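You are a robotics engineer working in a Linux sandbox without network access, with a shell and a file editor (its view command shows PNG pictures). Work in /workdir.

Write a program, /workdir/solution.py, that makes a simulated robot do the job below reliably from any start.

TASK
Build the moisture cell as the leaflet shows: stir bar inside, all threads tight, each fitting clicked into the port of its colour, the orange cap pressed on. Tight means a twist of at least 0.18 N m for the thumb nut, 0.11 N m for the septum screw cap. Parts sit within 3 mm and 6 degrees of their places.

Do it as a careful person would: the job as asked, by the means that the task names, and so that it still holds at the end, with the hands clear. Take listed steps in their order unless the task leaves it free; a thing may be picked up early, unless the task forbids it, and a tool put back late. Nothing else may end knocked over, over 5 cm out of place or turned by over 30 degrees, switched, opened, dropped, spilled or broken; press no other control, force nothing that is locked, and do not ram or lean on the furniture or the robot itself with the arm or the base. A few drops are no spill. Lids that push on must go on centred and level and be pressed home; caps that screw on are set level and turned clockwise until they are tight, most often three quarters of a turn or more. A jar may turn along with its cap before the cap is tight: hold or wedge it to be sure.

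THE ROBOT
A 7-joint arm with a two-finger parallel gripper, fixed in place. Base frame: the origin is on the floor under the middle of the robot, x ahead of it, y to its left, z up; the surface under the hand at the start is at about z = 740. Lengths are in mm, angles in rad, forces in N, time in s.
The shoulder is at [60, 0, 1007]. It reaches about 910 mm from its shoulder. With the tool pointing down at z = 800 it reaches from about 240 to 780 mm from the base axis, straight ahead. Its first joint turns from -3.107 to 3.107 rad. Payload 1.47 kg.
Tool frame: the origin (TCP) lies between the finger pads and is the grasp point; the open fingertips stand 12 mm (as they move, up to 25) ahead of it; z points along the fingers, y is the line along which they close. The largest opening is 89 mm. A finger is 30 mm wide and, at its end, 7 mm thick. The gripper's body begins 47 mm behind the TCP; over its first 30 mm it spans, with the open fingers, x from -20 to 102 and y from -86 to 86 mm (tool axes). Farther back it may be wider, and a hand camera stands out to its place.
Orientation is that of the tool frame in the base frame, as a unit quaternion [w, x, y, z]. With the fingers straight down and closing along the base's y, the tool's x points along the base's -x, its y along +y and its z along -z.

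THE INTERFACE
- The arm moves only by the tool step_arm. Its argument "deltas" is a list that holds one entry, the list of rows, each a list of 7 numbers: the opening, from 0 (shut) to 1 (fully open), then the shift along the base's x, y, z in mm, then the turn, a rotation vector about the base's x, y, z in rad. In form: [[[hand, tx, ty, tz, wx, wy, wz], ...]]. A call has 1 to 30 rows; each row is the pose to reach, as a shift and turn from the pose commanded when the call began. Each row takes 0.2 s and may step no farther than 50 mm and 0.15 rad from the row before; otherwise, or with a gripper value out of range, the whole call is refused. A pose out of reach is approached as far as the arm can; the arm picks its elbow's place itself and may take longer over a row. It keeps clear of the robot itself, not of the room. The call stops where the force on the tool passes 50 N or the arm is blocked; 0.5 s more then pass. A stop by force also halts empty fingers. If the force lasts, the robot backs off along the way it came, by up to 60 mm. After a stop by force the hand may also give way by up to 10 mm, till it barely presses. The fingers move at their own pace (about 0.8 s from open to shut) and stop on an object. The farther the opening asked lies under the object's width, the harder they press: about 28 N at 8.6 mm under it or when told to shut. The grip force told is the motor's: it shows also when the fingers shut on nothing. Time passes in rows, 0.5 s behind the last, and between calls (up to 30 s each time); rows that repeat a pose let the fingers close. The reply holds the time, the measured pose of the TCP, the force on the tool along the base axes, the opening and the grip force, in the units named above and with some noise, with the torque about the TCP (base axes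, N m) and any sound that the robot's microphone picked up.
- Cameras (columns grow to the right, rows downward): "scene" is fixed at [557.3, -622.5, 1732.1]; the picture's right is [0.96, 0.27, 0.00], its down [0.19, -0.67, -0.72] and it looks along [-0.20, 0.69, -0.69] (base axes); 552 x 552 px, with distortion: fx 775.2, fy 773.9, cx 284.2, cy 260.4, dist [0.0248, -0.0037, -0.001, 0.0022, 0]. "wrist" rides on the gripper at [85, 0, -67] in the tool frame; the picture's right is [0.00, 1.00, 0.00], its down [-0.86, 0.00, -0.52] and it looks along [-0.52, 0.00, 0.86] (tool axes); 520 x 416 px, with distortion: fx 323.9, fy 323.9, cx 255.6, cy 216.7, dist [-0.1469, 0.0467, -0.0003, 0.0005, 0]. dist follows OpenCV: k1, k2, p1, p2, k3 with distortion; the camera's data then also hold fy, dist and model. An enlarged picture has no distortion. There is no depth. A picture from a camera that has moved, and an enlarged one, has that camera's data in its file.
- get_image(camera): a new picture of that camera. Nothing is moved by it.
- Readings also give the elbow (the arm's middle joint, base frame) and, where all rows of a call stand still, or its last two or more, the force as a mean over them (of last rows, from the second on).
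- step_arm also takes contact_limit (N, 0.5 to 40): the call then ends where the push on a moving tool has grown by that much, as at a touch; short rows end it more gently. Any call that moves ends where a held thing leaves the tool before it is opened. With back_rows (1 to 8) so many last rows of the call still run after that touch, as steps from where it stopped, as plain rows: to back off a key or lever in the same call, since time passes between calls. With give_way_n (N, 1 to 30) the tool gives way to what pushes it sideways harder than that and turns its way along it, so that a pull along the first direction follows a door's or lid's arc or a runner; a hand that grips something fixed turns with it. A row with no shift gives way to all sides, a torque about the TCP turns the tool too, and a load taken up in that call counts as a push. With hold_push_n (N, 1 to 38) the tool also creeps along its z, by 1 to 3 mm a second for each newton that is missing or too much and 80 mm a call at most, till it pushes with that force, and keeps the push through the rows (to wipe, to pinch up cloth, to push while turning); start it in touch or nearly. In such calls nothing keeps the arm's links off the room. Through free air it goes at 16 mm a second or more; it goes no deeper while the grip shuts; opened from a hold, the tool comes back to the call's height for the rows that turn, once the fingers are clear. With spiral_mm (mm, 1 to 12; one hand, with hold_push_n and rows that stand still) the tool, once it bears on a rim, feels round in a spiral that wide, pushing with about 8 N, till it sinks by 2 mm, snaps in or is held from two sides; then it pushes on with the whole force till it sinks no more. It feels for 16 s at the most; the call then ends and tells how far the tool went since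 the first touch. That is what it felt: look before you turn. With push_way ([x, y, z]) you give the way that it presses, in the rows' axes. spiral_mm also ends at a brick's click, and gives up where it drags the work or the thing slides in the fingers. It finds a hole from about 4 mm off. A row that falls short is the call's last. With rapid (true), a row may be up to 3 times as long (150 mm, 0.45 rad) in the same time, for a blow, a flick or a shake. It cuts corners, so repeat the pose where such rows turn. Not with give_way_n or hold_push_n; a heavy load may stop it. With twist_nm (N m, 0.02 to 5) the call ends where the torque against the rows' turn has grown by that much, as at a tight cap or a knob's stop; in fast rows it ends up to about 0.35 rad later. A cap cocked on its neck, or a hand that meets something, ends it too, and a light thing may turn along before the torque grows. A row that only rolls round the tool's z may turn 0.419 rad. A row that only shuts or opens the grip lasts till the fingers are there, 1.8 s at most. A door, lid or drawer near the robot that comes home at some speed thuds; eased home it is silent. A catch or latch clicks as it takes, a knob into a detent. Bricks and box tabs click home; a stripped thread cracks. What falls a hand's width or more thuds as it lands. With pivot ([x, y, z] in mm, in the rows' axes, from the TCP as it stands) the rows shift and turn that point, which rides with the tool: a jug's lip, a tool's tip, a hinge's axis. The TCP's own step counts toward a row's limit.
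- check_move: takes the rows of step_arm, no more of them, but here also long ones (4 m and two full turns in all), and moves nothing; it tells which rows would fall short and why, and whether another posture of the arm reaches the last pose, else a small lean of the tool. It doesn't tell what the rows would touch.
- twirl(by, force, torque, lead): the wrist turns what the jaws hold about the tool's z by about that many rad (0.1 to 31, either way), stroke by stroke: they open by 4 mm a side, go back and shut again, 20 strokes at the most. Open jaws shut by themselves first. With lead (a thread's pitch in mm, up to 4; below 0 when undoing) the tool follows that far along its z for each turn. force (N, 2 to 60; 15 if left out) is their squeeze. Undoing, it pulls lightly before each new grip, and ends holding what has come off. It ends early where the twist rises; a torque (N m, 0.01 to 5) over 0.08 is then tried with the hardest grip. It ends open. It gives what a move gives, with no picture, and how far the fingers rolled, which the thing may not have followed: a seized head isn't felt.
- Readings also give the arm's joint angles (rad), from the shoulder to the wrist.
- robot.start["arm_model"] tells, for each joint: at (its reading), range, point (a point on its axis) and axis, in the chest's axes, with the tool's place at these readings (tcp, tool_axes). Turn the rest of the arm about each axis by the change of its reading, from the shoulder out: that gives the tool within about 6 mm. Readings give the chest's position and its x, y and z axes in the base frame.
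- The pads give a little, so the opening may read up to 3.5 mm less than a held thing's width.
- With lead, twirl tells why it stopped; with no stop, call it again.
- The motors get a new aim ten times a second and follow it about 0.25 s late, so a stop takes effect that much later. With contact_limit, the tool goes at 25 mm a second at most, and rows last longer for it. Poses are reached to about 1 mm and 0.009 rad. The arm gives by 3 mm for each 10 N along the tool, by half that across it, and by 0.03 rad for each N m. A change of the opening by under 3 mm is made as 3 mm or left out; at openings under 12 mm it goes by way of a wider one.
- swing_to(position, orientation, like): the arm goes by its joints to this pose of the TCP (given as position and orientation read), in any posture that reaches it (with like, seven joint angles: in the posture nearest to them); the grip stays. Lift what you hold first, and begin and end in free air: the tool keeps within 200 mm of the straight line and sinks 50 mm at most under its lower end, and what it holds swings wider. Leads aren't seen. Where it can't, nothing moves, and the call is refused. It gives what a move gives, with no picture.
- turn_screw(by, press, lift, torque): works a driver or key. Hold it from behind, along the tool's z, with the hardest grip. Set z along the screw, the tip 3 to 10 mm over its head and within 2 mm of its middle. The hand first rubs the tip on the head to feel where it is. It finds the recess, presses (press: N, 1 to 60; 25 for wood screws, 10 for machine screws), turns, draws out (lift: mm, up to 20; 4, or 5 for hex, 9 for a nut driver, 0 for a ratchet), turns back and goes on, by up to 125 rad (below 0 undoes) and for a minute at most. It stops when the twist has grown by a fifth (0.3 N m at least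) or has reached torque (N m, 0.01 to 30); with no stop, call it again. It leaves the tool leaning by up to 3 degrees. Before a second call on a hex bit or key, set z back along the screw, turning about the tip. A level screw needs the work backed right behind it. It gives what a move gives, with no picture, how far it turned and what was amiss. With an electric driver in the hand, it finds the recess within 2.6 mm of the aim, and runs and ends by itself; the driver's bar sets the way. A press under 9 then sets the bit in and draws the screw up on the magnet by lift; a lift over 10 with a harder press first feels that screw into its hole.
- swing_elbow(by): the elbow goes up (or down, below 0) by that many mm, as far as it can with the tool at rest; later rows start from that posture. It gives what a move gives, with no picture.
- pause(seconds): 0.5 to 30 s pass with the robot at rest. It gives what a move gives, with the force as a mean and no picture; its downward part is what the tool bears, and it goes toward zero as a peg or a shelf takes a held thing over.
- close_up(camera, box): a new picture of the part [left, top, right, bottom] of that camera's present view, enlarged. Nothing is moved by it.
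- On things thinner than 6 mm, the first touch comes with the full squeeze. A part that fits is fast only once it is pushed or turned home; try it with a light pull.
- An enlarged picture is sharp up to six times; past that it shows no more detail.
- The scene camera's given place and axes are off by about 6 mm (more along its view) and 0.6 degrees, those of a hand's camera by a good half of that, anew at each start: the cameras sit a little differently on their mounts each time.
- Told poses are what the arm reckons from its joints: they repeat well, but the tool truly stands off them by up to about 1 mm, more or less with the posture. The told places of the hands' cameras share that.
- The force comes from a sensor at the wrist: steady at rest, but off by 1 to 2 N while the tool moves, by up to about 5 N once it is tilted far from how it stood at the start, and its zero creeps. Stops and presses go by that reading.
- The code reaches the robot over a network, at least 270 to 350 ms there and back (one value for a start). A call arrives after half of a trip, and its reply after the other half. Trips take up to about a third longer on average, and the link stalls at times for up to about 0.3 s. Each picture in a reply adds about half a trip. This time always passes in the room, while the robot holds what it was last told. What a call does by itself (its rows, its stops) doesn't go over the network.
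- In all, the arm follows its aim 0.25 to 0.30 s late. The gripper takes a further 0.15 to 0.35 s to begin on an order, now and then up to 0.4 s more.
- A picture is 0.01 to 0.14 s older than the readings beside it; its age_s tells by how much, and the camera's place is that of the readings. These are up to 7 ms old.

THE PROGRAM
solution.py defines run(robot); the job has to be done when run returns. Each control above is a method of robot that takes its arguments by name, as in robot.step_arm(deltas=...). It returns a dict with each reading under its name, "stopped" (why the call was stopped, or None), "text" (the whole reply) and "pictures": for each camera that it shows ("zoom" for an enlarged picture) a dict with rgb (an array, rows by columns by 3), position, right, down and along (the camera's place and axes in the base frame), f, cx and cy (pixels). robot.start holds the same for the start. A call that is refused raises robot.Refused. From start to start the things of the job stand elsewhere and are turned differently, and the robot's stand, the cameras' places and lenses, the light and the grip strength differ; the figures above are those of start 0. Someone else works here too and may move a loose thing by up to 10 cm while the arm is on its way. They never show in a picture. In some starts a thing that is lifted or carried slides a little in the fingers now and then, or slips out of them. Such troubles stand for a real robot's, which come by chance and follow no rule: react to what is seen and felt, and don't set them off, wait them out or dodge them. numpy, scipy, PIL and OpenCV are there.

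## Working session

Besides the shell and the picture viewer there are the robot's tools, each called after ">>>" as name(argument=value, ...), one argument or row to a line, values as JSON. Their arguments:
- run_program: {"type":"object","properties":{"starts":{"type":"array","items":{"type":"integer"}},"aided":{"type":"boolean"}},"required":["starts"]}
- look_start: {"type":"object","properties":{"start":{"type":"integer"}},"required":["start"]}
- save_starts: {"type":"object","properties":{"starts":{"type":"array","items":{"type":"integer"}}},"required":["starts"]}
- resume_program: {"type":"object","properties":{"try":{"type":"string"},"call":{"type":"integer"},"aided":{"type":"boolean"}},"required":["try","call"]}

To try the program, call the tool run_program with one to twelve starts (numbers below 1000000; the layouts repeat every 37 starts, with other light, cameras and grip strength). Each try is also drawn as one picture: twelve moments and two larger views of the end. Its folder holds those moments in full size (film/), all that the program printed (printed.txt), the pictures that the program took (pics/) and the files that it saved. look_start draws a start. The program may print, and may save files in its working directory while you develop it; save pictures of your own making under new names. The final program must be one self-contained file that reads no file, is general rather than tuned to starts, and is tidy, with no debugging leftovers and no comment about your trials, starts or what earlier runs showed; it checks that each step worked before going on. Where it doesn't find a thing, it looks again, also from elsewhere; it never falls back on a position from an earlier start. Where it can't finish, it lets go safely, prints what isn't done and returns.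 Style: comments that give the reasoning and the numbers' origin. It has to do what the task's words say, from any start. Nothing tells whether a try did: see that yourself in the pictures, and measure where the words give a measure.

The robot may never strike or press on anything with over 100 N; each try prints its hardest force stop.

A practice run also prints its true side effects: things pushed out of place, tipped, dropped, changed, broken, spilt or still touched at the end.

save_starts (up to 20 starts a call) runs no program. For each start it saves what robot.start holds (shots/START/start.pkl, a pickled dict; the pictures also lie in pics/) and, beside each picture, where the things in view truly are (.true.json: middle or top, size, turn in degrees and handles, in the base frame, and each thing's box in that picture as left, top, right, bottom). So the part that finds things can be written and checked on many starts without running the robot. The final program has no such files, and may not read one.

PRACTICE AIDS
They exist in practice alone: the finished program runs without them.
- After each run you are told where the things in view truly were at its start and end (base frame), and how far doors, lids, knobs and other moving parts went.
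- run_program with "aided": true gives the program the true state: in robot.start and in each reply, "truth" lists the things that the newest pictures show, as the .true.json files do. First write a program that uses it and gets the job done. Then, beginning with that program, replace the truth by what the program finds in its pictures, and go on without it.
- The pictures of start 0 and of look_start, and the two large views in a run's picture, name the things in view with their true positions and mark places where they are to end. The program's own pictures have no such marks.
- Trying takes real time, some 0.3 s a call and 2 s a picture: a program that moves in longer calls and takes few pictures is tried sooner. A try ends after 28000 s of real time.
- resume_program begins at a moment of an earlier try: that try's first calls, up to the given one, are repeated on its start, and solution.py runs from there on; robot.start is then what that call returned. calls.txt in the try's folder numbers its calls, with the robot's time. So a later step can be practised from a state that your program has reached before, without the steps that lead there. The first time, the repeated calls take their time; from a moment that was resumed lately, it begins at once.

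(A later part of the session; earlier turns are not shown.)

>>> run_program(
  starts=[21,23,24],
  aided=true,
)

```text
start 21: the program ran to its end; ended at 1239 s after 477 calls; force stops 0; side effects: none; picture: runs/033_start21/film.png
truly, at the start (base frame, mm): glass cell middle [269.0, 375.0, 776.0], turned 0.0 degrees; cell stir bar middle [419.0, 620.0, 744.0], turned 87.0 degrees; seal ring middle [124.0, 742.0, 746.0], turned 165.0 degrees; cell lid middle [410.0, 257.0, 754.0], turned -46.0 degrees; septum middle [390.0, 643.0, 748.0], turned -152.0 degrees; sieve cartridge middle [587.0, 300.0, 769.0], turned 136.0 degrees; thumb nut middle [562.0, 266.0, 748.0], turned -155.0 degrees; thumb nut middle [180.0, 476.0, 748.0], turned 160.0 degrees; septum screw cap middle [339.0, 543.0, 750.0], turned -148.0 degrees; platinum electrode middle [652.0, 262.0, 798.0], turned -39.0 degrees; dosing tip middle [729.0, 199.0, 795.0], turned -39.0 degrees; drain tube middle [691.0, 230.0, 795.0], turned -39.0 degrees; port stopper middle [630.0, 450.0, 748.0], turned 49.0 degrees; drying tube middle [643.0, 374.0, 750.0], turned -170.0 degrees; drying tube cap middle [839.0, 320.0, 753.0], turned 164.0 degrees; sieve stand middle [490.0, 151.0, 753.0], turned -45.0 degrees
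truly, at the end (base frame, mm): glass cell middle [480.0, 410.0, 811.0], turned -51.0 degrees; cell lid middle [480.0, 408.0, 864.0], turned -45.0 degrees; septum middle [480.0, 409.0, 879.0], turned 34.0 degrees; thumb nut middle [448.0, 468.0, 868.0], turned 123.0 degrees; thumb nut middle [539.0, 378.0, 868.0], turned 109.0 degrees; septum screw cap middle [480.0, 408.0, 880.0], turned -131.0 degrees; platinum electrode middle [467.0, 433.0, 862.0], turned 8.0 degrees; dosing tip middle [505.0, 396.0, 859.0], turned 27.0 degrees; drain tube middle [452.0, 404.0, 859.0], turned 105.0 degrees; port stopper middle [476.0, 381.0, 878.0], turned -75.0 degrees; drying tube middle [500.0, 428.0, 885.0], turned -42.0 degrees; drying tube cap middle [500.0, 428.0, 922.0], turned -70.0 degrees; moisture cell leaflet middle [667.0, 628.0, 873.0], turned -45.0 degrees; sieve stand middle [490.0, 151.0, 753.0], turned -45.0 degrees; septum stand middle [235.0, 532.0, 747.0], turned -45.0 degrees; electrode holder stand middle [690.0, 230.0, 772.0], turned -39.0 degrees
The moisture cell is built.

start 23: the program ran to its end; ended at 1307 s after 552 calls; force stops 2, the hardest at 50 N; side effects: none; picture: runs/033_start23/film.png
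truly, at the start (base frame, mm): glass cell middle [365.0, 623.0, 776.0], turned 60.0 degrees; cell stir bar middle [136.0, 515.0, 744.0], turned -177.0 degrees; seal ring middle [122.0, 666.0, 746.0], turned 113.0 degrees; cell lid middle [289.0, 387.0, 754.0], turned -140.0 degrees; septum middle [429.0, 362.0, 748.0], turned -140.0 degrees; sieve cartridge middle [687.0, 77.0, 769.0], turned -136.0 degrees; thumb nut middle [489.0, 268.0, 748.0], turned -14.0 degrees; thumb nut middle [573.0, 506.0, 748.0], turned -111.0 degrees; septum screw cap middle [25.0, 545.0, 750.0], turned 29.0 degrees; platinum electrode middle [672.0, 248.0, 798.0], turned -52.0 degrees; dosing tip middle [734.0, 170.0, 795.0], turned -52.0 degrees; drain tube middle [703.0, 209.0, 795.0], turned -52.0 degrees; port stopper middle [650.0, 51.0, 748.0], turned -12.0 degrees; drying tube middle [564.0, 308.0, 750.0], turned -72.0 degrees; drying tube cap middle [418.0, 184.0, 753.0], turned 3.0 degrees; sieve stand middle [490.0, 151.0, 753.0], turned -45.0 degrees
truly, at the end (base frame, mm): cell lid middle [479.0, 409.0, 864.0], turned -45.0 degrees; septum middle [479.0, 409.0, 879.0], turned 101.0 degrees; thumb nut middle [539.0, 378.0, 868.0], turned 50.0 degrees; thumb nut middle [448.0, 468.0, 868.0], turned 113.0 degrees; septum screw cap middle [479.0, 409.0, 880.0], turned -24.0 degrees; platinum electrode middle [466.0, 434.0, 862.0], turned -102.0 degrees; dosing tip middle [504.0, 396.0, 859.0], turned 18.0 degrees; drain tube middle [451.0, 405.0, 859.0], turned 19.0 degrees; port stopper middle [475.0, 381.0, 877.0], turned -104.0 degrees; drying tube middle [499.0, 429.0, 885.0], turned -116.0 degrees; drying tube cap middle [499.0, 429.0, 922.0], turned -150.0 degrees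; septum stand middle [235.0, 532.0, 747.0], turned -45.0 degrees; sieve stand middle [490.0, 151.0, 753.0], turned -45.0 degrees; moisture cell leaflet middle [696.0, 611.0, 873.0], turned -54.0 degrees; stopper stand middle [621.0, 168.0, 754.0], turned -45.0 degrees; electrode holder stand middle [703.0, 208.0, 772.0], turned -51.0 degrees
Trying again: the arm stopped on its way (the held thing left the tool; the commanded pose is now the measured one).
Trying again: the arm stopped on its way (the force on the tool passed its limit at 50 N (the readings are from after the stop); the commanded pose is now the measured one).
The moisture cell is built.

start 24: the program ran to its end; ended at 1188 s after 452 calls; force stops 0; side effects: none; picture: runs/033_start24/film.png
truly, at the start (base frame, mm): glass cell middle [619.0, 315.0, 776.0], turned 74.0 degrees; cell stir bar middle [403.0, 257.0, 744.0], turned 2.0 degrees; seal ring middle [508.0, 506.0, 746.0], turned 38.0 degrees; cell lid middle [372.0, 79.0, 754.0], turned -99.0 degrees; septum middle [659.0, 232.0, 748.0], turned -105.0 degrees; sieve cartridge middle [625.0, 83.0, 769.0], turned -167.0 degrees; thumb nut middle [598.0, 155.0, 748.0], turned -144.0 degrees; thumb nut middle [325.0, 273.0, 748.0], turned 95.0 degrees; septum screw cap middle [363.0, 387.0, 750.0], turned 163.0 degrees; platinum electrode middle [612.0, -174.0, 798.0], turned -98.0 degrees; dosing tip middle [598.0, -273.0, 795.0], turned -98.0 degrees; drain tube middle [605.0, -223.0, 795.0], turned -98.0 degrees; port stopper middle [368.0, -244.0, 748.0], turned 102.0 degrees; drying tube middle [317.0, -39.0, 750.0], turned 36.0 degrees; drying tube cap middle [555.0, -78.0, 753.0], turned 30.0 degrees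; sieve stand middle [353.0, -140.0, 753.0], turned -90.0 degrees
truly, at the end (base frame, mm): glass cell middle [529.0, 50.0, 811.0], turned 93.0 degrees; cell lid middle [528.0, 50.0, 864.0], turned -90.0 degrees; septum middle [528.0, 50.0, 879.0], turned 69.0 degrees; thumb nut middle [548.0, -14.0, 868.0], turned -126.0 degrees; thumb nut middle [548.0, 114.0, 868.0], turned -112.0 degrees; septum screw cap middle [528.0, 50.0, 880.0], turned -58.0 degrees; platinum electrode middle [537.0, 77.0, 862.0], turned 71.0 degrees; dosing tip middle [537.0, 24.0, 859.0], turned -103.0 degrees; drain tube middle [506.0, 67.0, 859.0], turned 157.0 degrees; port stopper middle [506.0, 34.0, 877.0], turned -115.0 degrees; drying tube middle [556.0, 50.0, 885.0], turned -90.0 degrees; drying tube cap middle [556.0, 50.0, 922.0], turned 128.0 degrees; sieve stand middle [353.0, -140.0, 753.0], turned -90.0 degrees; septum stand middle [443.0, 311.0, 747.0], turned -90.0 degrees; moisture cell leaflet middle [830.0, 134.0, 873.0], turned -91.0 degrees; stopper stand middle [458.0, -220.0, 754.0], turned -90.0 degrees
Trying again: the fingers met something on their way to the stir bar.
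Trying again: the fingers met something on their way to the stir bar.
The moisture cell is built.
```

```bash
cd /workdir/runs; grep -n "TROUBLE\|park\|drag\|50 N" 033_start23/log.txt | cut -c1-420; echo; grep -n "TROUBLE\|park\|drag" 033_start24/log.txt | cut -c1-200; echo;  grep -n "TROUBLE\|park\|drag\|plan port" 033_start21/log.txt | cut -c1-260
```

```text
46:# park septum
47:# drag [402.22 376.37 765.32] [ 0.31 -0.31 -0.9 ] [ 21.21 -21.21   0.  ]
69:# drag [419.47 350.05 764.69] [ 0.  0. -1.] [ 14.52 -26.25   0.  ]
194:# TROUBLE the arm stopped on its way (the held thing left the tool; the commanded pose is now the measured one)
283:201 swing_to {} t 369.4 p [513.5, 443.1, 891.6] F [-0.9, -0.5, 2.2] T [0.0, 0.0, -0.02] w 40.3 0.1 q [0.777, 0.639, -0.007, 1.361, 0.012, 1.15, 1.304] dq 0.78 stops so far: 1, the hardest at 50 N stopped: the force on the tool passed its limit at 50 N (the readings are from after the stop); the commanded pose is now the measured one 4.0s
284:# TROUBLE the arm stopped on its way (the force on the tool passed its limit at 50 N (the readings are from after the stop); the commanded pose is now the measured one)
289:203 step_arm (1, array([ 0.45,  0.  ,  0.  , 15.  ,  0.  ,  0.  ,  0.  ]), {}) t 371.5 p [512.9, 442.4, 905.2] F [0.0, -0.6, 0.5] T [0.08, 0.0, -0.01] w 40.0 0.1 stops so far: 1, the hardest at 50 N 4.6s
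290:204 step_arm (2, array([0.45, 0.  , 0.  , 0.  , 0.  , 0.  , 0.  ]), {}) t 372.7 p [513.0, 442.5, 905.5] F [-0.01, -0.54, 0.57] T [0.06, 0.0, -0.01] w 40.0 0.1 stops so far: 1, the hardest at 50 N 1.5s
291:205 step_arm (1, array([ 0.45,  0.  ,  0.  , 30.  ,  0.  ,  0.  ,  0.  ]), {}) t 373.9 p [513.2, 442.4, 936.7] F [-0.3, -0.4, 0.5] T [0.06, -0.03, 0.0] w 40.3 0.0 stops so far: 1, the hardest at 50 N 1.8s
292:206 swing_to {} t 375.9 p [538.9, 471.6, 839.5] F [2.0, 0.4, 9.3] T [-0.11, 0.31, 0.02] w 40.3 0.0 q [0.789, 0.841, -0.016, 1.171, 0.012, 1.127, 2.087] dq 0.02 stops so far: 1, the hardest at 50 N 7.0s
293:207 step_arm (3, array([  0.45,  34.18,  33.67, -36.64,  -0.  ,   0.  ,   0.01]), {}) t 377.4 p [571.5, 504.5, 796.8] F [-0.1, -0.3, 0.9] T [0.04, -0.03, 0.0] w 40.3 0.1 stops so far: 1, the hardest at 50 N 7.3s
296:209 step_arm (1, array([ 0.45,  0.71,  2.35, -8.94,  0.  , -0.01, -0.  ]), {}) t 379.8 p [573.2, 506.0, 788.4] F [-0.3, -0.5, 0.6] T [0.07, -0.05, -0.01] w 40.3 0.2 stops so far: 1, the hardest at 50 N 3.0s
297:210 step_arm (1, array([ 0.45, -1.13,  0.83, -0.54,  0.  ,  0.  ,  0.  ]), {}) t 381.2 p [571.5, 507.2, 787.4] F [-0.1, -0.6, 0.5] T [0.09, -0.01, 0.0] w 40.3 0.0 stops so far: 1, the hardest at 50 N 3.3s
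298:211 step_arm (3, array([  0.45,  -0.  ,  -0.  , -14.54,   0.  ,   0.  ,   0.  ]), {'contact_limit': 4.0}) t 382.6 p [571.6, 507.2, 772.5] F [-0.1, -0.5, 0.7] T [0.07, -0.02, 0.0] w 40.3 0.0 stops so far: 1, the hardest at 50 N 2.2s
299:212 step_arm (2, array([0.18, 0.  , 0.  , 0.  , 0.  , 0.  , 0.  ]), {}) t 384.5 p [571.6, 507.2, 772.7] F [-0.15, -0.46, 0.71] T [0.06, -0.03, 0.0] w 25.6 24.1 stops so far: 1, the hardest at 50 N 4.2s
302:214 step_arm (2, array([ 0.18,  0.  ,  0.  , 60.  ,  0.  ,  0.  ,  0.  ]), {}) t 386.4 p [571.7, 506.7, 832.1] F [-0.2, -0.8, 0.2] T [0.12, -0.03, 0.0] w 25.6 24.3 stops so far: 1, the hardest at 50 N 4.5s
303:215 swing_to {} t 389.8 p [521.9, 502.2, 892.4] F [0.0, -0.6, 0.3] T [0.08, 0.0, 0.0] w 25.6 24.4 q [0.813, 0.859, 0.026, 0.991, -0.021, 1.293, 0.182] dq 0.04 stops so far: 1, the hardest at 50 N 9.5s
304:216 swing_to {} t 393.0 p [448.9, 467.7, 932.4] F [0.0, -0.7, 0.5] T [0.1, -0.01, 0.01] w 25.6 23.0 q [0.846, 0.503, 0.042, 1.461, -0.026, 1.183, -1.73] dq 0.04 stops so far: 1, the hardest at 50 N 8.2s
305:217 step_arm (1, array([  0.18,  -0.33,  -0.56, -15.2 ,   0.  ,   0.  ,   0.  ]), {}) t 394.0 p [448.4, 466.8, 918.0] F [0.1, -0.6, 0.3] T [0.1, 0.01, 0.0] w 25.6 23.6 stops so far: 1, the hardest at 50 N 2.4s
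309:219 step_arm (3, array([  0.18,   0.97,   0.05, -12.08,  -0.  ,   0.  ,   0.  ]), {'contact_limit': 7}) t 396.2 p [449.7, 466.7, 905.4] F [0.1, -0.5, 0.6] T [0.08, 0.01, 0.0] w 25.6 23.2 stops so far: 1, the hardest at 50 N 3.9s
310:220 step_arm (6, array([  0.18,  -0.  ,  -0.  , -13.99,   0.  ,   0.  ,   0.  ]), {'contact_limit': 4.0}) t 398.1 p [449.9, 466.7, 899.7] F [0.0, -0.6, 0.8] T [0.07, 0.0, -0.03] w 25.6 23.6 stops so far: 1, the hardest at 50 N stopped in row 5: the force on the tool changed by as much as was asked; the commanded pose now lies on the row's line, as far along as the tool got 6.3s
312:221 twirl {'by': 6.283185307179586, 'force': 15, 'torque': 0.25, 'lead': 1.0} t 417.7 p [447.8, 467.5, 899.2] F [-0.1, -0.61, 0.53] T [0.1, 0.02, 0.0] w 38.4 0.1 stops so far: 1, the hardest at 50 N fingers rolled: 6.283 strokes: 3 48.7s
313:222 step_arm (1, array([ 0.43,  0.87, -0.08, -1.56,  0.  ,  0.  ,  0.  ]), {}) t 418.7 p [449.1, 467.3, 897.0] F [0.1, -0.5, 0.3] T [0.07, 0.02, 0.0] w 38.4 0.1 stops so far: 1, the hardest at 50 N 2.9s
314:223 twirl {'by': 20, 'force': 15, 'torque': 0.25, 'lead': 1.0} t 483.7 p [448.2, 467.6, 897.4] F [0.41, -0.62, 0.81] T [0.09, 0.07, 0.0] w 38.4 0.1 stops so far: 1, the hardest at 50 N fingers rolled: 17.279 strokes: 7 157.4s
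316:224 step_arm (1, array([ 0.43,  0.47, -0.18, -2.51,  0.  ,  0.  ,  0.  ]), {}) t 484.8 p [449.4, 467.2, 894.3] F [0.1, -0.7, 0.7] T [0.09, 0.03, -0.01] w 38.4 0.1 stops so far: 1, the hardest at 50 N 2.7s
317:225 twirl {'by': 20, 'force': 15, 'torque': 0.25, 'lead': 1.0} t 553.7 p [448.2, 467.3, 892.1] F [0.13, -0.72, 1.07] T [0.1, 0.03, -0.01] w 38.7 0.1 stops so far: 1, the hardest at 50 N fingers rolled: 13.753 strokes: 7 stopped: the twist at the wrist rose to the torque asked for 169.9s
319:226 step_arm (2, array([ 0.44,  0.  ,  0.  , 45.  ,  0.  ,  0.  ,  0.  ]), {}) t 554.9 p [448.1, 467.7, 936.8] F [0.2, -0.8, 0.6] T [0.12, 0.02, 0.0] w 38.7 0.1 stops so far: 1, the hardest at 50 N 2.7s
327:228 step_arm (2, array([0.45, 0.  , 0.  , 0.  , 0.  , 0.  , 0.  ]), {}) t 556.9 p [448.3, 467.7, 936.8] F [0.08, -0.75, 0.86] T [0.12, 0.01, 0.0] w 38.7 0.1 stops so far: 1, the hardest at 50 N 2.5s
328:229 swing_to {} t 558.9 p [489.1, 267.5, 918.5] F [-0.1, -0.3, 1.2] T [0.06, -0.02, -0.01] w 38.7 0.1 q [0.524, 0.168, 0.037, 1.979, -0.009, 0.997, -0.236] dq 0.04 stops so far: 1, the hardest at 50 N 2.9s
329:230 swing_to {} t 560.2 p [488.9, 268.0, 848.3] F [0.0, -0.8, 1.3] T [0.12, -0.01, 0.0] w 38.7 0.0 q [0.52, 0.272, 0.04, 2.058, -0.019, 0.817, -0.225] dq 0.04 stops so far: 1, the hardest at 50 N 1.8s
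332:232 step_arm (2, array([  0.45,  -1.  ,  -0.78, -30.44,   0.01,  -0.  ,  -0.  ]), {}) t 561.9 p [488.7, 267.1, 818.1] F [-0.1, -0.9, 1.3] T [0.12, 0.0, -0.01] w 38.7 0.0 stops so far: 1, the hardest at 50 N 2.2s
333:233 step_arm (1, array([ 0.45, -0.41,  0.  , -0.12,  0.  ,  0.  ,  0.  ]), {}) t 563.0 p [488.4, 267.0, 818.1] F [0.0, -0.7, 1.2] T [0.1, 0.01, -0.01] w 38.7 0.0 stops so far: 1, the hardest at 50 N 1.5s
334:234 step_arm (10, array([  0.45,  -0.  ,  -0.  , -45.24,   0.  ,   0.  ,   0.  ]), {'contact_limit': 4.0}) t 566.0 p [487.7, 266.9, 772.4] F [0.0, -0.9, 1.2] T [0.13, -0.01, 0.0] w 38.7 0.1 stops so far: 1, the hardest at 50 N 4.7s
335:235 step_arm (2, array([0.18, 0.  , 0.  , 0.  , 0.  , 0.  , 0.  ]), {}) t 567.8 p [487.6, 266.8, 772.3] F [-0.1, -0.84, 1.1] T [0.12, -0.02, 0.0] w 25.6 24.3 stops so far: 1, the hardest at 50 N 3.7s
338:237 step_arm (3, array([ 0.18,  0.  ,  0.  , 75.  ,  0.  ,  0.  ,  0.  ]), {}) t 570.7 p [487.1, 266.3, 846.5] F [-0.1, -0.9, 1.0] T [0.12, -0.01, 0.0] w 25.6 24.4 stops so far: 1, the hardest at 50 N 7.1s
339:238 swing_to {} t 572.1 p [486.8, 265.8, 915.1] F [-0.3, -1.0, 1.1] T [0.14, -0.06, 0.0] w 25.6 24.2 q [0.499, 0.161, 0.059, 2.002, -0.009, 0.977, -0.236] dq 0.01 stops so far: 1, the hardest at 50 N 3.4s
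340:239 swing_to {} t 574.6 p [539.4, 376.2, 931.4] F [0.1, -0.7, 1.1] T [0.11, 0.02, 0.0] w 25.6 24.5 q [0.656, 0.506, 0.012, 1.459, -0.003, 1.18, -1.431] dq 0.01 stops so far: 1, the hardest at 50 N 6.4s
341:240 step_arm (1, array([  0.18,  -0.42,   0.24, -14.6 ,  -0.  ,   0.  ,  -0.  ]), {}) t 575.6 p [538.6, 377.1, 917.1] F [0.1, -0.9, 0.9] T [0.13, 0.02, 0.0] w 25.6 24.0 stops so far: 1, the hardest at 50 N 2.3s
345:242 step_arm (3, array([  0.18,   0.58,  -0.74, -12.4 ,  -0.  ,   0.  ,  -0.  ]), {'contact_limit': 7}) t 577.9 p [539.5, 375.6, 904.2] F [0.1, -0.6, 1.0] T [0.09, 0.02, 0.0] w 25.6 24.7 stops so far: 1, the hardest at 50 N 4.3s
346:243 step_arm (1, array([ 0.18, -0.17,  0.37,  0.25,  0.  ,  0.  ,  0.  ]), {}) t 578.9 p [539.5, 375.7, 904.3] F [0.1, -0.7, 1.0] T [0.09, 0.03, 0.0] w 25.6 24.0 stops so far: 1, the hardest at 50 N 3.0s
347:244 step_arm (1, array([ 0.18, -0.13,  0.23,  0.13,  0.  ,  0.  ,  0.  ]), {}) t 579.9 p [539.5, 375.7, 904.4] F [0.2, -0.7, 1.0] T [0.1, 0.04, 0.0] w 25.6 24.3 stops so far: 1, the hardest at 50 N 2.4s
348:245 step_arm (1, array([ 0.18, -0.1 ,  0.17,  0.08,  0.  ,  0.  ,  0.  ]), {}) t 580.9 p [539.1, 377.0, 904.3] F [0.1, -0.8, 0.8] T [0.11, 0.02, 0.0] w 25.6 24.2 stops so far: 1, the hardest at 50 N 2.4s
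349:246 step_arm (6, array([  0.18,  -0.  ,  -0.  , -14.1 ,   0.  ,   0.  ,   0.  ]), {'contact_limit': 4.0}) t 582.5 p [539.0, 376.3, 899.6] F [0.2, -0.8, 1.5] T [0.1, 0.03, 0.02] w 25.6 24.0 stops so far: 1, the hardest at 50 N stopped in row 4: the force on the tool changed by as much as was asked; the commanded pose now lies on the row's line, as far along as the tool got 4.4s
351:247 twirl {'by': 6.283185307179586, 'force': 15, 'torque': 0.25, 'lead': 1.0} t 602.3 p [538.4, 376.9, 899.1] F [-0.05, -0.64, 1.01] T [0.07, 0.0, 0.0] w 38.4 0.2 stops so far: 1, the hardest at 50 N fingers rolled: 6.283 strokes: 3 44.4s
352:248 step_arm (1, array([ 0.43,  0.39, -0.06, -0.17,  0.  ,  0.  ,  0.  ]), {}) t 603.4 p [538.4, 376.9, 899.1] F [0.1, -0.6, 1.1] T [0.08, 0.01, 0.01] w 38.4 0.0 stops so far: 1, the hardest at 50 N 2.4s
353:249 twirl {'by': 20, 'force': 15, 'torque': 0.25, 'lead': 1.0} t 665.7 p [538.2, 377.0, 897.6] F [-0.4, -0.6, 0.94] T [0.06, -0.05, 0.0] w 38.4 0.0 stops so far: 1, the hardest at 50 N fingers rolled: 16.93 strokes: 6 142.2s
355:250 step_arm (1, array([ 0.43,  0.98, -0.22, -1.54,  0.  ,  0.  ,  0.  ]), {}) t 666.8 p [539.3, 376.2, 895.5] F [-0.3, -0.6, 1.1] T [0.07, -0.05, 0.0] w 38.4 0.0 stops so far: 1, the hardest at 50 N 3.1s
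356:251 twirl {'by': 20, 'force': 15, 'torque': 0.25, 'lead': 1.0} t 736.2 p [538.0, 377.3, 894.9] F [-0.12, -0.68, 0.74] T [0.13, -0.01, -0.01] w 38.4 0.0 stops so far: 1, the hardest at 50 N fingers rolled: 14.364 strokes: 7 stopped: the twist at the wrist rose to the torque asked for 208.2s
358:252 step_arm (1, array([ 0.43,  0.  ,  0.  , 30.  ,  0.  ,  0.  ,  0.  ]), {}) t 737.4 p [537.4, 377.0, 925.6] F [-0.3, -0.6, 0.9] T [0.1, -0.03, 0.0] w 38.4 0.1 stops so far: 1, the hardest at 50 N 3.5s
362:254 swing_to {} t 741.7 p [511.1, 419.8, 980.6] F [-0.4, -0.7, 0.9] T [0.13, -0.05, 0.01] w 38.4 0.0 q [0.785, 0.55, 0.028, 1.248, -0.161, 1.386, -1.253] dq 0.03 stops so far: 1, the hardest at 50 N 8.7s
370:256 step_arm (2, array([0.33, 0.  , 0.  , 0.  , 0.  , 0.  , 0.  ]), {}) t 744.4 p [511.0, 419.8, 980.8] F [-0.33, -0.7, 0.82] T [0.11, -0.05, 0.01] w 29.6 0.2 stops so far: 1, the hardest at 50 N 4.7s
371:257 swing_to {} t 746.3 p [665.2, 199.4, 890.1] F [-0.4, -1.0, 1.1] T [0.12, -0.05, 0.02] w 29.6 0.0 q [0.323, 0.576, 0.017, 1.491, -0.084, 0.998, -0.623] dq 0.01 stops so far: 1, the hardest at 50 N 4.4s
372:258 swing_to {} t 748.0 p [689.2, -83.5, 811.8] F [0.0, -0.5, 0.5] T [0.07, 0.04, 0.01] w 29.6 0.0 q [-0.134, 0.607, 0.002, 1.719, 0.007, 0.623, -0.01] dq 0.01 stops so far: 1, the hardest at 50 N 4.1s
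375:260 step_arm (1, array([  0.33,   5.62,  -1.16, -28.58,  -0.  ,  -0.  ,  -0.02]), {}) t 749.8 p [695.2, -84.6, 783.3] F [-0.3, -1.0, 0.4] T [0.15, -0.02, 0.03] w 29.6 0.1 stops so far: 1, the hardest at 50 N 2.1s
376:261 step_arm (4, array([  0.33,  -0.  ,  -0.  , -15.08,   0.  ,   0.  ,   0.  ]), {'contact_limit': 4.0}) t 751.4 p [694.7, -84.6, 768.6] F [-0.1, -0.5, 0.9] T [0.07, 0.02, 0.01] w 29.6 0.1 stops so far: 1, the hardest at 50 N 3.7s
377:262 step_arm (2, array([0., 0., 0., 0., 0., 0., 0.]), {}) t 753.2 p [694.8, -84.6, 768.7] F [-0.03, -0.5, 0.92] T [0.08, 0.02, 0.01] w 14.7 27.7 stops so far: 1, the hardest at 50 N 4.5s
380:264 step_arm (1, array([ 0.,  0.,  0., 30.,  0.,  0.,  0.]), {}) t 755.1 p [694.4, -84.3, 798.6] F [-0.2, -0.8, 0.8] T [0.12, 0.0, 0.02] w 14.7 27.1 stops so far: 1, the hardest at 50 N 3.5s
381:265 swing_to {} t 756.6 p [694.3, -83.9, 869.1] F [-0.4, -0.9, 0.9] T [0.13, -0.03, 0.02] w 14.7 28.0 q [-0.119, 0.531, -0.014, 1.663, 0.003, 0.75, 0.019] dq 0.00 stops so far: 1, the hardest at 50 N 5.0s
382:266 swing_to {} t 759.5 p [494.4, 392.6, 1064.5] F [-1.5, 0.2, -1.2] T [0.1, 0.05, -0.15] w 14.7 28.0 q [0.288, 0.724, 0.04, 1.201, 1.18, 1.92, 1.114] dq 0.04 stops so far: 1, the hardest at 50 N 9.1s
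383:267 swing_to {} t 760.7 p [494.9, 393.0, 995.1] F [-1.9, 0.2, -1.4] T [0.12, 0.05, -0.19] w 14.7 27.2 q [0.295, 0.794, 0.038, 1.26, 1.141, 1.862, 0.988] dq 0.04 stops so far: 1, the hardest at 50 N 3.4s
384:268 step_arm (3, array([  0.  ,  -0.07,  -0.6 , -74.98,   0.  ,   0.  ,   0.  ]), {}) t 762.1 p [495.1, 391.8, 920.6] F [-1.7, 0.3, -0.4] T [0.03, -0.03, -0.16] w 14.7 28.2 stops so far: 1, the hardest at 50 N 3.3s
388:270 step_arm (3, array([  0.  ,   0.13,   0.84, -11.75,  -0.06,  -0.06,   0.  ]), {'contact_limit': 7}) t 764.4 p [494.7, 392.3, 907.9] F [-1.4, 0.3, -1.0] T [0.07, 0.02, -0.13] w 14.7 27.9 stops so far: 1, the hardest at 50 N 6.6s
389:271 step_arm (1, array([0.  , 0.38, 0.17, 0.41, 0.  , 0.  , 0.  ]), {}) t 765.4 p [495.2, 393.3, 908.1] F [-1.3, 0.2, -0.9] T [0.06, 0.02, -0.12] w 14.7 27.9 stops so far: 1, the hardest at 50 N 3.5s
390:272 step_arm (1, array([ 0.  ,  0.09, -0.25,  0.19,  0.  ,  0.  ,  0.  ]), {}) t 766.5 p [495.2, 393.2, 908.1] F [-1.2, 0.2, -1.1] T [0.09, 0.04, -0.12] w 14.7 27.7 stops so far: 1, the hardest at 50 N 3.9s
391:273 step_arm (1, array([ 0.  ,  0.07, -0.16,  0.15,  0.  ,  0.  ,  0.  ]), {}) t 767.6 p [496.1, 392.0, 908.2] F [-0.8, 0.2, -1.4] T [0.1, 0.06, -0.09] w 14.7 27.8 stops so far: 1, the hardest at 50 N 4.2s
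392:274 step_arm (5, array([  0.  ,  -0.  ,  -0.  , -12.43,   0.  ,   0.  ,   0.  ]), {'contact_limit': 4.0}) t 769.0 p [495.4, 392.5, 907.5] F [-1.4, 0.0, -0.5] T [0.08, 0.02, -0.13] w 14.7 27.5 stops so far: 1, the hardest at 50 N stopped in row 3: the force on the tool changed by as much as was asked; the commanded pose now lies on the row's line, as far along as the tool got 6.5s
394:275 step_arm (2, array([0., 0., 0., 0., 0., 0., 0.]), {'hold_push_n': 8, 'spiral_mm': 3, 'push_way': [0, 0, -1]}) t 775.1 p [493.8, 393.8, 898.6] F [-1.94, -0.69, 5.96] T [0.09, 0.04, -0.12] w 14.7 28.3 the tool went since the first touch: [-1.8, 1.4, -8.7] stops so far: 1, the hardest at 50 N stopped in row 2: it sank and bears again, or is held from two sides; the commanded pose is now the measured one 27.3s
395:276 step_arm (2, array([ 0.  ,  0.3 ,  0.72,  4.95,  0.  , -0.01,  0.  ]), {}) t 776.4 p [494.0, 394.3, 903.5] F [-2.8, -2.2, -1.8] T [-0.01, 0.05, -0.07] w 14.7 27.7 stops so far: 1, the hardest at 50 N 6.1s
397:277 step_arm (4, array([ 0.  , -0.  , -0.  , -8.26,  0.  ,  0.  ,  0.  ]), {'contact_limit': 4.0}) t 778.2 p [493.8, 394.1, 898.7] F [-1.6, -0.3, -1.0] T [0.08, 0.04, -0.11] w 14.7 28.3 stops so far: 1, the hardest at 50 N stopped in row 4: the force on the tool changed by as much as was asked; the commanded pose now lies on the row's line, as far along as the tool got 8.3s
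< truncated lines 70-242 >
...ar: 1, the hardest at 50 N 6.2s
686:480 step_arm (1, array([ 0.,  0.,  0., 30.,  0.,  0.,  0.]), {}) t 1194.7 p [628.7, 54.4, 796.6] F [0.6, -0.7, 0.9] T [0.08, 0.21, 0.09] w 16.0 28.2 stops so far: 1, the hardest at 50 N 5.2s
687:481 swing_to {} t 1196.1 p [627.2, 55.5, 865.9] F [0.7, -0.7, 1.1] T [0.07, 0.24, 0.08] w 16.0 27.5 q [0.407, 0.456, -0.054, 2.384, 0.712, -0.717, -0.211] dq 0.04 stops so far: 1, the hardest at 50 N 5.3s
689:482 swing_to {} t 1198.0 p [624.4, 137.8, 873.6] F [1.1, -0.9, 0.6] T [0.06, 0.22, 0.12] w 16.0 28.0 q [0.457, 0.342, -0.026, 2.334, 0.73, -0.396, 0.305] dq 0.02 stops so far: 1, the hardest at 50 N 6.2s
690:483 swing_to {} t 1199.8 p [597.7, 222.5, 895.6] F [1.2, -1.3, 0.2] T [0.13, 0.21, 0.16] w 16.0 27.4 q [0.527, 0.225, -0.031, 2.295, 0.679, -0.075, 0.89] dq 0.03 stops so far: 1, the hardest at 50 N 6.8s
692:484 swing_to {} t 1201.8 p [544.8, 300.4, 929.5] F [1.4, -1.2, -0.4] T [0.14, 0.17, 0.15] w 16.0 27.6 q [0.661, 0.11, -0.093, 2.248, 0.688, 0.251, 1.426] dq 0.08 stops so far: 1, the hardest at 50 N 7.2s
693:485 swing_to {} t 1204.2 p [470.2, 362.1, 972.8] F [0.8, -1.3, -0.8] T [0.19, 0.1, 0.08] w 16.0 27.9 q [0.707, -0.003, -0.063, 2.203, 0.702, 0.562, 1.946] dq 0.06 stops so far: 1, the hardest at 50 N 9.8s
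694:486 step_arm (2, array([  0.  ,  -0.24,  -0.04, -44.76,  -0.  ,  -0.  ,   0.  ]), {}) t 1206.2 p [470.2, 362.7, 928.9] F [0.8, -1.1, -0.6] T [0.16, 0.11, 0.08] w 16.0 27.6 stops so far: 1, the hardest at 50 N 12.5s
698:488 step_arm (3, array([  0.  ,   0.02,  -1.21, -13.07,  -0.  ,  -0.  ,   0.  ]), {'contact_limit': 7}) t 1208.4 p [469.6, 361.0, 915.3] F [1.0, -1.1, -0.5] T [0.16, 0.13, 0.1] w 16.0 27.9 stops so far: 1, the hardest at 50 N 15.7s
699:489 step_arm (1, array([0.  , 0.4 , 0.21, 0.26, 0.  , 0.  , 0.  ]), {}) t 1209.5 p [470.1, 361.0, 915.4] F [1.0, -1.2, -0.5] T [0.15, 0.13, 0.1] w 16.0 27.5 stops so far: 1, the hardest at 50 N 7.6s
700:490 step_arm (1, array([0.  , 0.1 , 0.14, 0.14, 0.  , 0.  , 0.  ]), {}) t 1210.5 p [470.0, 360.9, 915.4] F [1.0, -1.2, -0.6] T [0.17, 0.14, 0.1] w 16.0 28.4 stops so far: 1, the hardest at 50 N 8.0s
701:491 step_arm (1, array([0.  , 0.1 , 0.13, 0.11, 0.  , 0.  , 0.  ]), {}) t 1211.5 p [470.1, 360.9, 915.3] F [0.9, -1.1, -0.5] T [0.15, 0.12, 0.09] w 16.0 27.4 stops so far: 1, the hardest at 50 N 7.9s
702:492 step_arm (9, array([  0.  ,  -0.  ,  -0.  , -20.48,   0.  ,   0.  ,   0.  ]), {'contact_limit': 4.0}) t 1213.3 p [469.7, 362.4, 910.5] F [-0.8, -0.3, 0.2] T [0.21, 0.19, 0.13] w 16.0 28.1 stops so far: 1, the hardest at 50 N stopped in row 5: the force on the tool changed by as much as was asked; the commanded pose now lies on the row's line, as far along as the tool got 13.1s
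704:493 step_arm (2, array([ 0.  , -2.77,  0.42, -5.71, -0.01,  0.01,  0.  ]), {}) t 1214.6 p [469.7, 362.3, 910.5] F [-0.7, -0.6, 5.9] T [0.29, 0.14, 0.12] w 16.0 28.1 stops so far: 1, the hardest at 50 N 9.3s
705:494 step_arm (2, array([ 0.  , -2.6 ,  0.18, -5.72, -0.01,  0.01,  0.  ]), {}) t 1215.8 p [469.1, 363.1, 908.1] F [1.3, -0.5, 9.7] T [0.38, 0.09, 0.1] w 16.0 28.1 stops so far: 1, the hardest at 50 N 9.7s
706:495 step_arm (2, array([ 0.  , -1.3 , -0.33, -5.21, -0.01,  0.01,  0.  ]), {}) t 1217.1 p [469.7, 362.7, 902.9] F [4.3, 1.2, 8.7] T [0.41, -0.04, 0.06] w 16.0 28.0 stops so far: 1, the hardest at 50 N 10.1s
707:496 step_arm (2, array([ 0.  ,  0.33, -0.01, -4.15, -0.  ,  0.  , -0.  ]), {}) t 1218.3 p [469.7, 362.8, 902.8] F [0.8, -1.1, 15.4] T [0.42, 0.09, 0.1] w 16.0 27.8 stops so far: 1, the hardest at 50 N 9.5s
708:497 step_arm (2, array([ 0.  , -1.51, -0.64, -5.43, -0.01,  0.01,  0.  ]), {}) t 1219.6 p [469.3, 362.7, 902.0] F [2.4, -0.3, 20.3] T [0.59, -0.03, 0.07] w 16.0 28.1 stops so far: 1, the hardest at 50 N 10.0s
709:498 step_arm (2, array([ 0.  , -0.39, -0.43, -4.12, -0.  ,  0.  , -0.  ]), {}) t 1220.8 p [469.4, 362.8, 901.6] F [0.9, -1.6, 24.4] T [0.62, 0.03, 0.1] w 16.0 27.8 stops so far: 1, the hardest at 50 N 9.9s
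711:499 step_arm (6, array([ 0.  ,  5.92,  2.44, 22.13,  0.03, -0.03, -0.  ]), {}) t 1223.6 p [468.9, 362.6, 902.5] F [4.0, -1.5, -0.8] T [0.14, 0.0, 0.04] w 16.0 27.9 stops so far: 1, the hardest at 50 N 22.8s
712:500 step_arm (2, array([0.29, 0.  , 0.  , 0.  , 0.  , 0.  , 0.  ]), {}) t 1226.0 p [468.3, 362.8, 902.5] F [1.63, -1.1, -0.6] T [0.15, 0.13, 0.1] w 25.6 0.1 stops so far: 1, the hardest at 50 N 11.4s
713:501 step_arm (5, array([ 0.29,  0.  ,  0.  , 12.  ,  0.  ,  0.  ,  0.  ]), {}) t 1227.9 p [468.2, 363.1, 914.1] F [1.0, -1.1, -0.6] T [0.16, 0.13, 0.08] w 25.6 0.0 stops so far: 1, the hardest at 50 N 5.2s
714:502 step_arm (2, array([ 0.29,  0.  ,  0.  , 45.  ,  0.  ,  0.  ,  0.  ]), {}) t 1229.1 p [467.8, 362.2, 959.3] F [0.8, -1.3, -0.2] T [0.16, 0.12, 0.08] w 25.6 0.0 stops so far: 1, the hardest at 50 N 3.7s
715:503 step_arm (2, array([0., 0., 0., 0., 0., 0., 0.]), {}) t 1231.1 p [467.9, 362.9, 959.6] F [1.06, -1.01, -0.45] T [0.13, 0.14, 0.09] w 0.0 22.6 stops so far: 1, the hardest at 50 N 6.0s
716:504 swing_to {} t 1234.8 p [457.1, 403.8, 992.4] F [0.8, -1.1, -0.4] T [0.16, 0.11, 0.02] w 0.0 22.7 q [0.62, 0.159, 0.082, 1.852, 0.342, 0.951, -0.223] dq 0.10 stops so far: 1, the hardest at 50 N 12.3s
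717:505 swing_to {} t 1238.2 p [475.2, 380.4, 1026.7] F [0.9, -1.1, 0.2] T [0.16, 0.15, -0.01] w 0.0 22.9 q [0.66, 0.298, 0.101, 1.492, -0.033, 1.354, -2.379] dq 0.10 stops so far: 1, the hardest at 50 N 10.8s
718:506 swing_to {} t 1239.4 p [474.7, 379.7, 956.0] F [1.0, -1.3, -0.1] T [0.16, 0.16, 0.01] w 0.0 22.4 q [0.698, 0.319, 0.051, 1.662, -0.019, 1.162, -2.386] dq 0.05 stops so far: 1, the hardest at 50 N 3.9s
719:507 step_arm (1, array([  0.  ,   0.19,   0.54, -14.51,   0.  ,   0.  ,   0.  ]), {}) t 1240.5 p [474.9, 381.5, 942.5] F [1.2, -1.0, 0.2] T [0.14, 0.19, -0.01] w 0.0 22.5 stops so far: 1, the hardest at 50 N 3.4s
720:508 step_arm (1, array([ 0.  , -0.06, -1.36, -1.01,  0.  ,  0.  ,  0.  ]), {}) t 1241.5 p [475.1, 378.8, 941.3] F [1.0, -1.1, 0.3] T [0.15, 0.16, 0.0] w 0.0 23.1 stops so far: 1, the hardest at 50 N 2.9s
721:509 step_arm (1, array([ 0.  , -0.09,  0.43,  0.06,  0.  ,  0.  ,  0.  ]), {}) t 1242.5 p [475.3, 379.9, 941.0] F [0.8, -1.1, 0.6] T [0.15, 0.14, 0.0] w 0.0 22.8 stops so far: 1, the hardest at 50 N 3.6s
722:510 step_arm (8, array([  0.,  -0.,  -0., -19.,   0.,   0.,   0.]), {'contact_limit': 4.0}) t 1244.8 p [475.3, 380.1, 931.4] F [0.9, -1.2, 1.3] T [0.11, 0.16, 0.0] w 0.0 22.8 stops so far: 1, the hardest at 50 N stopped in row 7: the force on the tool changed by as much as was asked; the commanded pose now lies on the row's line, as far along as the tool got 10.2s
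723:511 step_arm (2, array([ 0.  , -0.99, -1.1 , -5.42, -0.01,  0.01, -0.  ]), {}) t 1246.0 p [475.3, 379.8, 931.4] F [1.3, -1.5, 7.9] T [0.08, 0.11, 0.0] w 0.0 22.1 stops so far: 1, the hardest at 50 N 10.4s
724:512 step_arm (2, array([ 0.  , -0.63, -1.43, -5.38, -0.01,  0.  , -0.  ]), {}) t 1247.2 p [475.8, 379.8, 931.3] F [1.1, -1.2, 14.0] T [0.12, 0.18, 0.01] w 0.0 21.6 stops so far: 1, the hardest at 50 N 10.3s
725:513 step_arm (2, array([ 0.  , -0.88, -1.15, -5.39, -0.01,  0.01, -0.  ]), {}) t 1248.4 p [475.6, 379.1, 930.3] F [1.3, -0.8, 19.5] T [0.2, 0.15, 0.0] w 0.0 22.2 stops so far: 1, the hardest at 50 N 11.0s
726:514 step_arm (2, array([ 0.  , -0.83, -0.91, -5.2 , -0.  ,  0.01, -0.  ]), {}) t 1249.7 p [475.8, 379.0, 929.7] F [0.9, -0.7, 24.8] T [0.17, 0.23, 0.0] w 0.0 22.1 stops so far: 1, the hardest at 50 N 11.0s
727:515 step_arm (2, array([ 0.  , -1.17, -0.76, -5.35, -0.01,  0.01,  0.  ]), {}) t 1251.0 p [475.4, 379.1, 925.8] F [0.7, -1.2, 1.4] T [0.1, 0.2, 0.01] w 0.0 23.0 heard: snap stops so far: 2, the hardest at 50 N stopped in row 2: the force on the tool passed its limit at 50 N (the readings are from after the stop); the commanded pose is now the measured one 11.8s
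729:516 step_arm (1, array([ 0.  ,  0.06,  0.06,  0.58, -0.  ,  0.  ,  0.  ]), {}) t 1252.2 p [475.5, 379.3, 925.8] F [1.1, -1.0, 0.5] T [0.1, 0.18, 0.0] w 0.0 22.6 stops so far: 2, the hardest at 50 N 9.9s
730:517 step_arm (1, array([ 0.,  0.,  0., 30.,  0.,  0.,  0.]), {}) t 1253.4 p [475.6, 379.7, 956.5] F [1.2, -0.9, 0.0] T [0.12, 0.19, 0.0] w 0.0 22.6 stops so far: 2, the hardest at 50 N 7.5s
738:519 step_arm (2, array([0.34, 0.  , 0.  , 0.  , 0.  , 0.  , 0.  ]), {}) t 1259.5 p [475.6, 379.6, 956.1] F [1.31, -1.0, 0.04] T [0.14, 0.19, 0.0] w 30.1 0.0 stops so far: 2, the hardest at 50 N 16.2s
739:520 step_arm (1, array([ 0.34,  0.  ,  0.  , 30.  ,  0.  ,  0.  ,  0.  ]), {}) t 1260.7 p [475.3, 379.3, 985.1] F [1.1, -1.0, -0.1] T [0.14, 0.16, -0.01] w 30.1 0.1 stops so far: 2, the hardest at 50 N 3.6s
740:521 swing_to {} t 1264.8 p [724.9, 210.9, 921.9] F [1.4, -1.0, -0.1] T [0.14, 0.19, 0.02] w 30.1 0.0 q [0.318, 0.803, 0.0, 1.025, -0.033, 1.216, 0.325] dq 0.00 stops so far: 2, the hardest at 50 N 10.2s
743:523 swing_to {} t 1266.9 p [703.3, 208.0, 913.2] F [1.2, -1.0, 0.1] T [0.14, 0.18, 0.01] w 30.1 0.1 q [0.316, 0.812, -0.009, 1.012, 0.009, 1.318, 0.756] dq 0.01 stops so far: 2, the hardest at 50 N 4.0s
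744:524 step_arm (2, array([  0.34,  -1.8 ,   0.03, -29.99,  -0.  ,  -0.  ,   0.  ]), {}) t 1268.1 p [701.4, 208.1, 882.8] F [1.1, -0.9, 0.6] T [0.12, 0.17, 0.0] w 30.1 0.0 stops so far: 2, the hardest at 50 N 3.2s
745:525 step_arm (6, array([  0.34,  -0.  ,  -0.  , -29.59,   0.  ,   0.  ,   0.  ]), {'contact_limit': 4.0}) t 1270.1 p [701.3, 208.1, 853.8] F [1.1, -1.0, 0.4] T [0.14, 0.18, 0.0] w 30.1 0.0 stops so far: 2, the hardest at 50 N 4.7s
746:526 step_arm (2, array([0., 0., 0., 0., 0., 0., 0.]), {}) t 1271.9 p [701.4, 208.2, 853.9] F [1.16, -1.05, 0.28] T [0.14, 0.18, 0.0] w 16.0 27.4 stops so far: 2, the hardest at 50 N 5.8s
749:528 step_arm (3, array([ 0.,  0.,  0., 90.,  0.,  0.,  0.]), {}) t 1274.1 p [700.9, 207.9, 941.8] F [1.0, -0.8, -0.6] T [0.1, 0.16, 0.0] w 16.0 28.0 stops so far: 2, the hardest at 50 N 7.2s
750:529 swing_to {} t 1276.9 p [452.3, 403.2, 1084.7] F [1.0, -1.0, 0.1] T [0.14, 0.16, 0.0] w 16.0 27.7 q [0.78, 0.312, 0.024, 1.304, -0.007, 1.522, 0.014] dq 0.02 stops so far: 2, the hardest at 50 N 9.7s
751:530 swing_to {} t 1278.4 p [452.1, 402.9, 1015.2] F [1.1, -1.0, 0.1] T [0.13, 0.16, 0.0] w 16.0 28.4 q [0.773, 0.291, 0.03, 1.532, -0.009, 1.314, 0.016] dq 0.03 stops so far: 2, the hardest at 50 N 5.6s
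752:531 step_arm (2, array([  0.  ,  -0.64,   0.48, -30.3 ,   0.  ,  -0.  ,  -0.  ]), {}) t 1280.4 p [450.5, 404.2, 983.7] F [1.3, -1.0, -0.2] T [0.13, 0.21, 0.0] w 16.0 28.2 stops so far: 2, the hardest at 50 N 7.5s
756:533 step_arm (3, array([  0.  ,   0.37,   0.04, -10.62,   0.  ,  -0.  ,  -0.  ]), {'contact_limit': 7}) t 1282.6 p [451.1, 403.5, 974.0] F [1.3, -1.0, -0.2] T [0.14, 0.2, 0.0] w 16.0 28.4 stops so far: 2, the hardest at 50 N 7.6s
757:534 step_arm (1, array([ 0.  , -1.25,  0.52, -0.92,  0.  ,  0.  ,  0.  ]), {}) t 1283.7 p [449.7, 404.1, 972.9] F [1.1, -1.2, 0.0] T [0.17, 0.18, 0.0] w 16.0 28.1 stops so far: 2, the hardest at 50 N 3.7s
758:535 step_arm (8, array([  0.,  -0.,  -0., -36.,   0.,   0.,   0.]), {'contact_limit': 4.0}) t 1286.1 p [450.0, 404.1, 936.9] F [1.1, -0.9, 0.0] T [0.13, 0.18, 0.02] w 16.0 27.6 stops so far: 2, the hardest at 50 N 9.7s
759:536 step_arm (1, array([ 0.  ,  0.87,  0.14,  0.18, -0.  ,  0.01, -0.  ]), {'contact_limit': 7}) t 1287.1 p [450.8, 405.2, 937.7] F [1.3, -1.6, 0.0] T [0.23, 0.21, 0.0] w 16.0 27.6 stops so far: 2, the hardest at 50 N 4.4s
760:537 step_arm (1, array([ 0.  ,  0.14, -0.37, -0.31,  0.  ,  0.  ,  0.  ]), {}) t 1288.2 p [450.7, 404.3, 937.5] F [1.1, -1.1, -0.1] T [0.15, 0.18, 0.0] w 16.0 27.9 stops so far: 2, the hardest at 50 N 4.4s
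761:538 step_arm (9, array([  0.  ,  -0.  ,  -0.  , -21.42,   0.  ,   0.  ,   0.  ]), {'contact_limit': 4.0}) t 1289.9 p [450.6, 404.1, 931.6] F [0.9, -1.5, 0.0] T [0.16, 0.17, 0.0] w 16.0 28.3 stops so far: 2, the hardest at 50 N stopped in row 5: the force on the tool changed by as much as was asked; the commanded pose now lies on the row's line, as far along as the tool got 8.9s
763:539 step_arm (2, array([ 0.  , -1.01, -1.23, -5.46, -0.01,  0.01, -0.  ]), {}) t 1291.1 p [450.2, 402.9, 925.6] F [1.4, -0.6, 0.0] T [0.14, 0.12, 0.01] w 16.0 28.0 stops so far: 2, the hardest at 50 N 8.5s
764:540 step_arm (2, array([ 0.  , -0.95, -0.81, -5.16, -0.01,  0.  ,  0.  ]), {}) t 1292.4 p [449.7, 402.5, 921.4] F [3.1, 0.7, 0.6] T [0.2, 0.16, 0.01] w 16.0 27.9 stops so far: 2, the hardest at 50 N 10.0s
765:541 step_arm (2, array([ 0.  , -0.21, -0.45, -4.6 , -0.  ,  0.  ,  0.  ]), {}) t 1293.6 p [449.7, 402.4, 919.6] F [1.7, 0.2, 4.5] T [0.17, 0.14, 0.0] w 16.0 27.6 stops so far: 2, the hardest at 50 N 11.0s
766:542 step_arm (2, array([ 0.  , -1.  , -0.41, -4.96, -0.  ,  0.  ,  0.  ]), {}) t 1294.8 p [449.8, 402.4, 919.3] F [1.8, -1.0, 10.5] T [0.14, 0.16, 0.01] w 16.0 28.0 stops so far: 2, the hardest at 50 N 10.0s
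767:543 step_arm (2, array([ 0.  , -0.64, -1.23, -5.21, -0.01,  0.01, -0.  ]), {}) t 1296.1 p [450.3, 403.4, 918.2] F [3.4, 2.1, 14.6] T [0.14, 0.03, 0.0] w 16.0 27.7 heard: snap stops so far: 2, the hardest at 50 N 9.3s
769:544 step_arm (4, array([ 0.  ,  3.31,  4.13, 14.16,  0.02, -0.02,  0.  ]), {}) t 1297.7 p [450.4, 403.7, 918.2] F [3.2, 1.2, -2.2] T [0.16, 0.12, 0.0] w 16.0 27.9 stops so far: 2, the hardest at 50 N 13.5s
770:545 step_arm (2, array([0.25, 0.  , 0.  , 0.  , 0.  , 0.  , 0.  ]), {}) t 1299.8 p [450.4, 403.7, 918.1] F [1.04, -0.86, 0.34] T [0.14, 0.14, 0.01] w 22.4 0.1 stops so far: 2, the hardest at 50 N 11.6s
771:546 step_arm (5, array([ 0.25,  0.  ,  0.  , 12.  ,  0.  ,  0.  ,  0.  ]), {}) t 1301.6 p [450.6, 404.4, 933.0] F [0.9, -1.0, 0.2] T [0.15, 0.15, -0.01] w 22.4 0.0 stops so far: 2, the hardest at 50 N 2.9s
772:547 step_arm (2, array([ 0.25,  0.  ,  0.  , 45.  ,  0.  ,  0.  ,  0.  ]), {}) t 1302.8 p [450.5, 404.2, 978.1] F [1.0, -1.2, 0.1] T [0.15, 0.16, 0.0] w 22.4 0.1 stops so far: 2, the hardest at 50 N 2.1s
779:549 step_arm (1, array([ 0.25,  0.  ,  0.  , 15.  ,  0.  ,  0.  ,  0.  ]), {}) t 1304.6 p [450.1, 403.8, 992.1] F [0.9, -1.2, -0.1] T [0.15, 0.15, 0.0] w 22.4 0.0 stops so far: 2, the hardest at 50 N 3.9s
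780:550 step_arm (2, array([1., 0., 0., 0., 0., 0., 0.]), {}) t 1306.8 p [450.4, 404.2, 992.3] F [1.05, -0.95, 0.14] T [0.13, 0.17, 0.0] w 88.8 0.0 stops so far: 2, the hardest at 50 N 5.8s

87:# TROUBLE the fingers met something on their way to the stir bar
102:# TROUBLE the fingers met something on their way to the stir bar
249:# park thumb nut

338:# park drying tube
579:# plan port stopper None
580:# park port stopper
608:# plan port stopper (np.float64(4.01238241867941), np.float64(4.401275890997977e-10), np.float64(0.9543402512450995), array([-1.,  0., -0.]), array([-6.,  0., 32.]))
```

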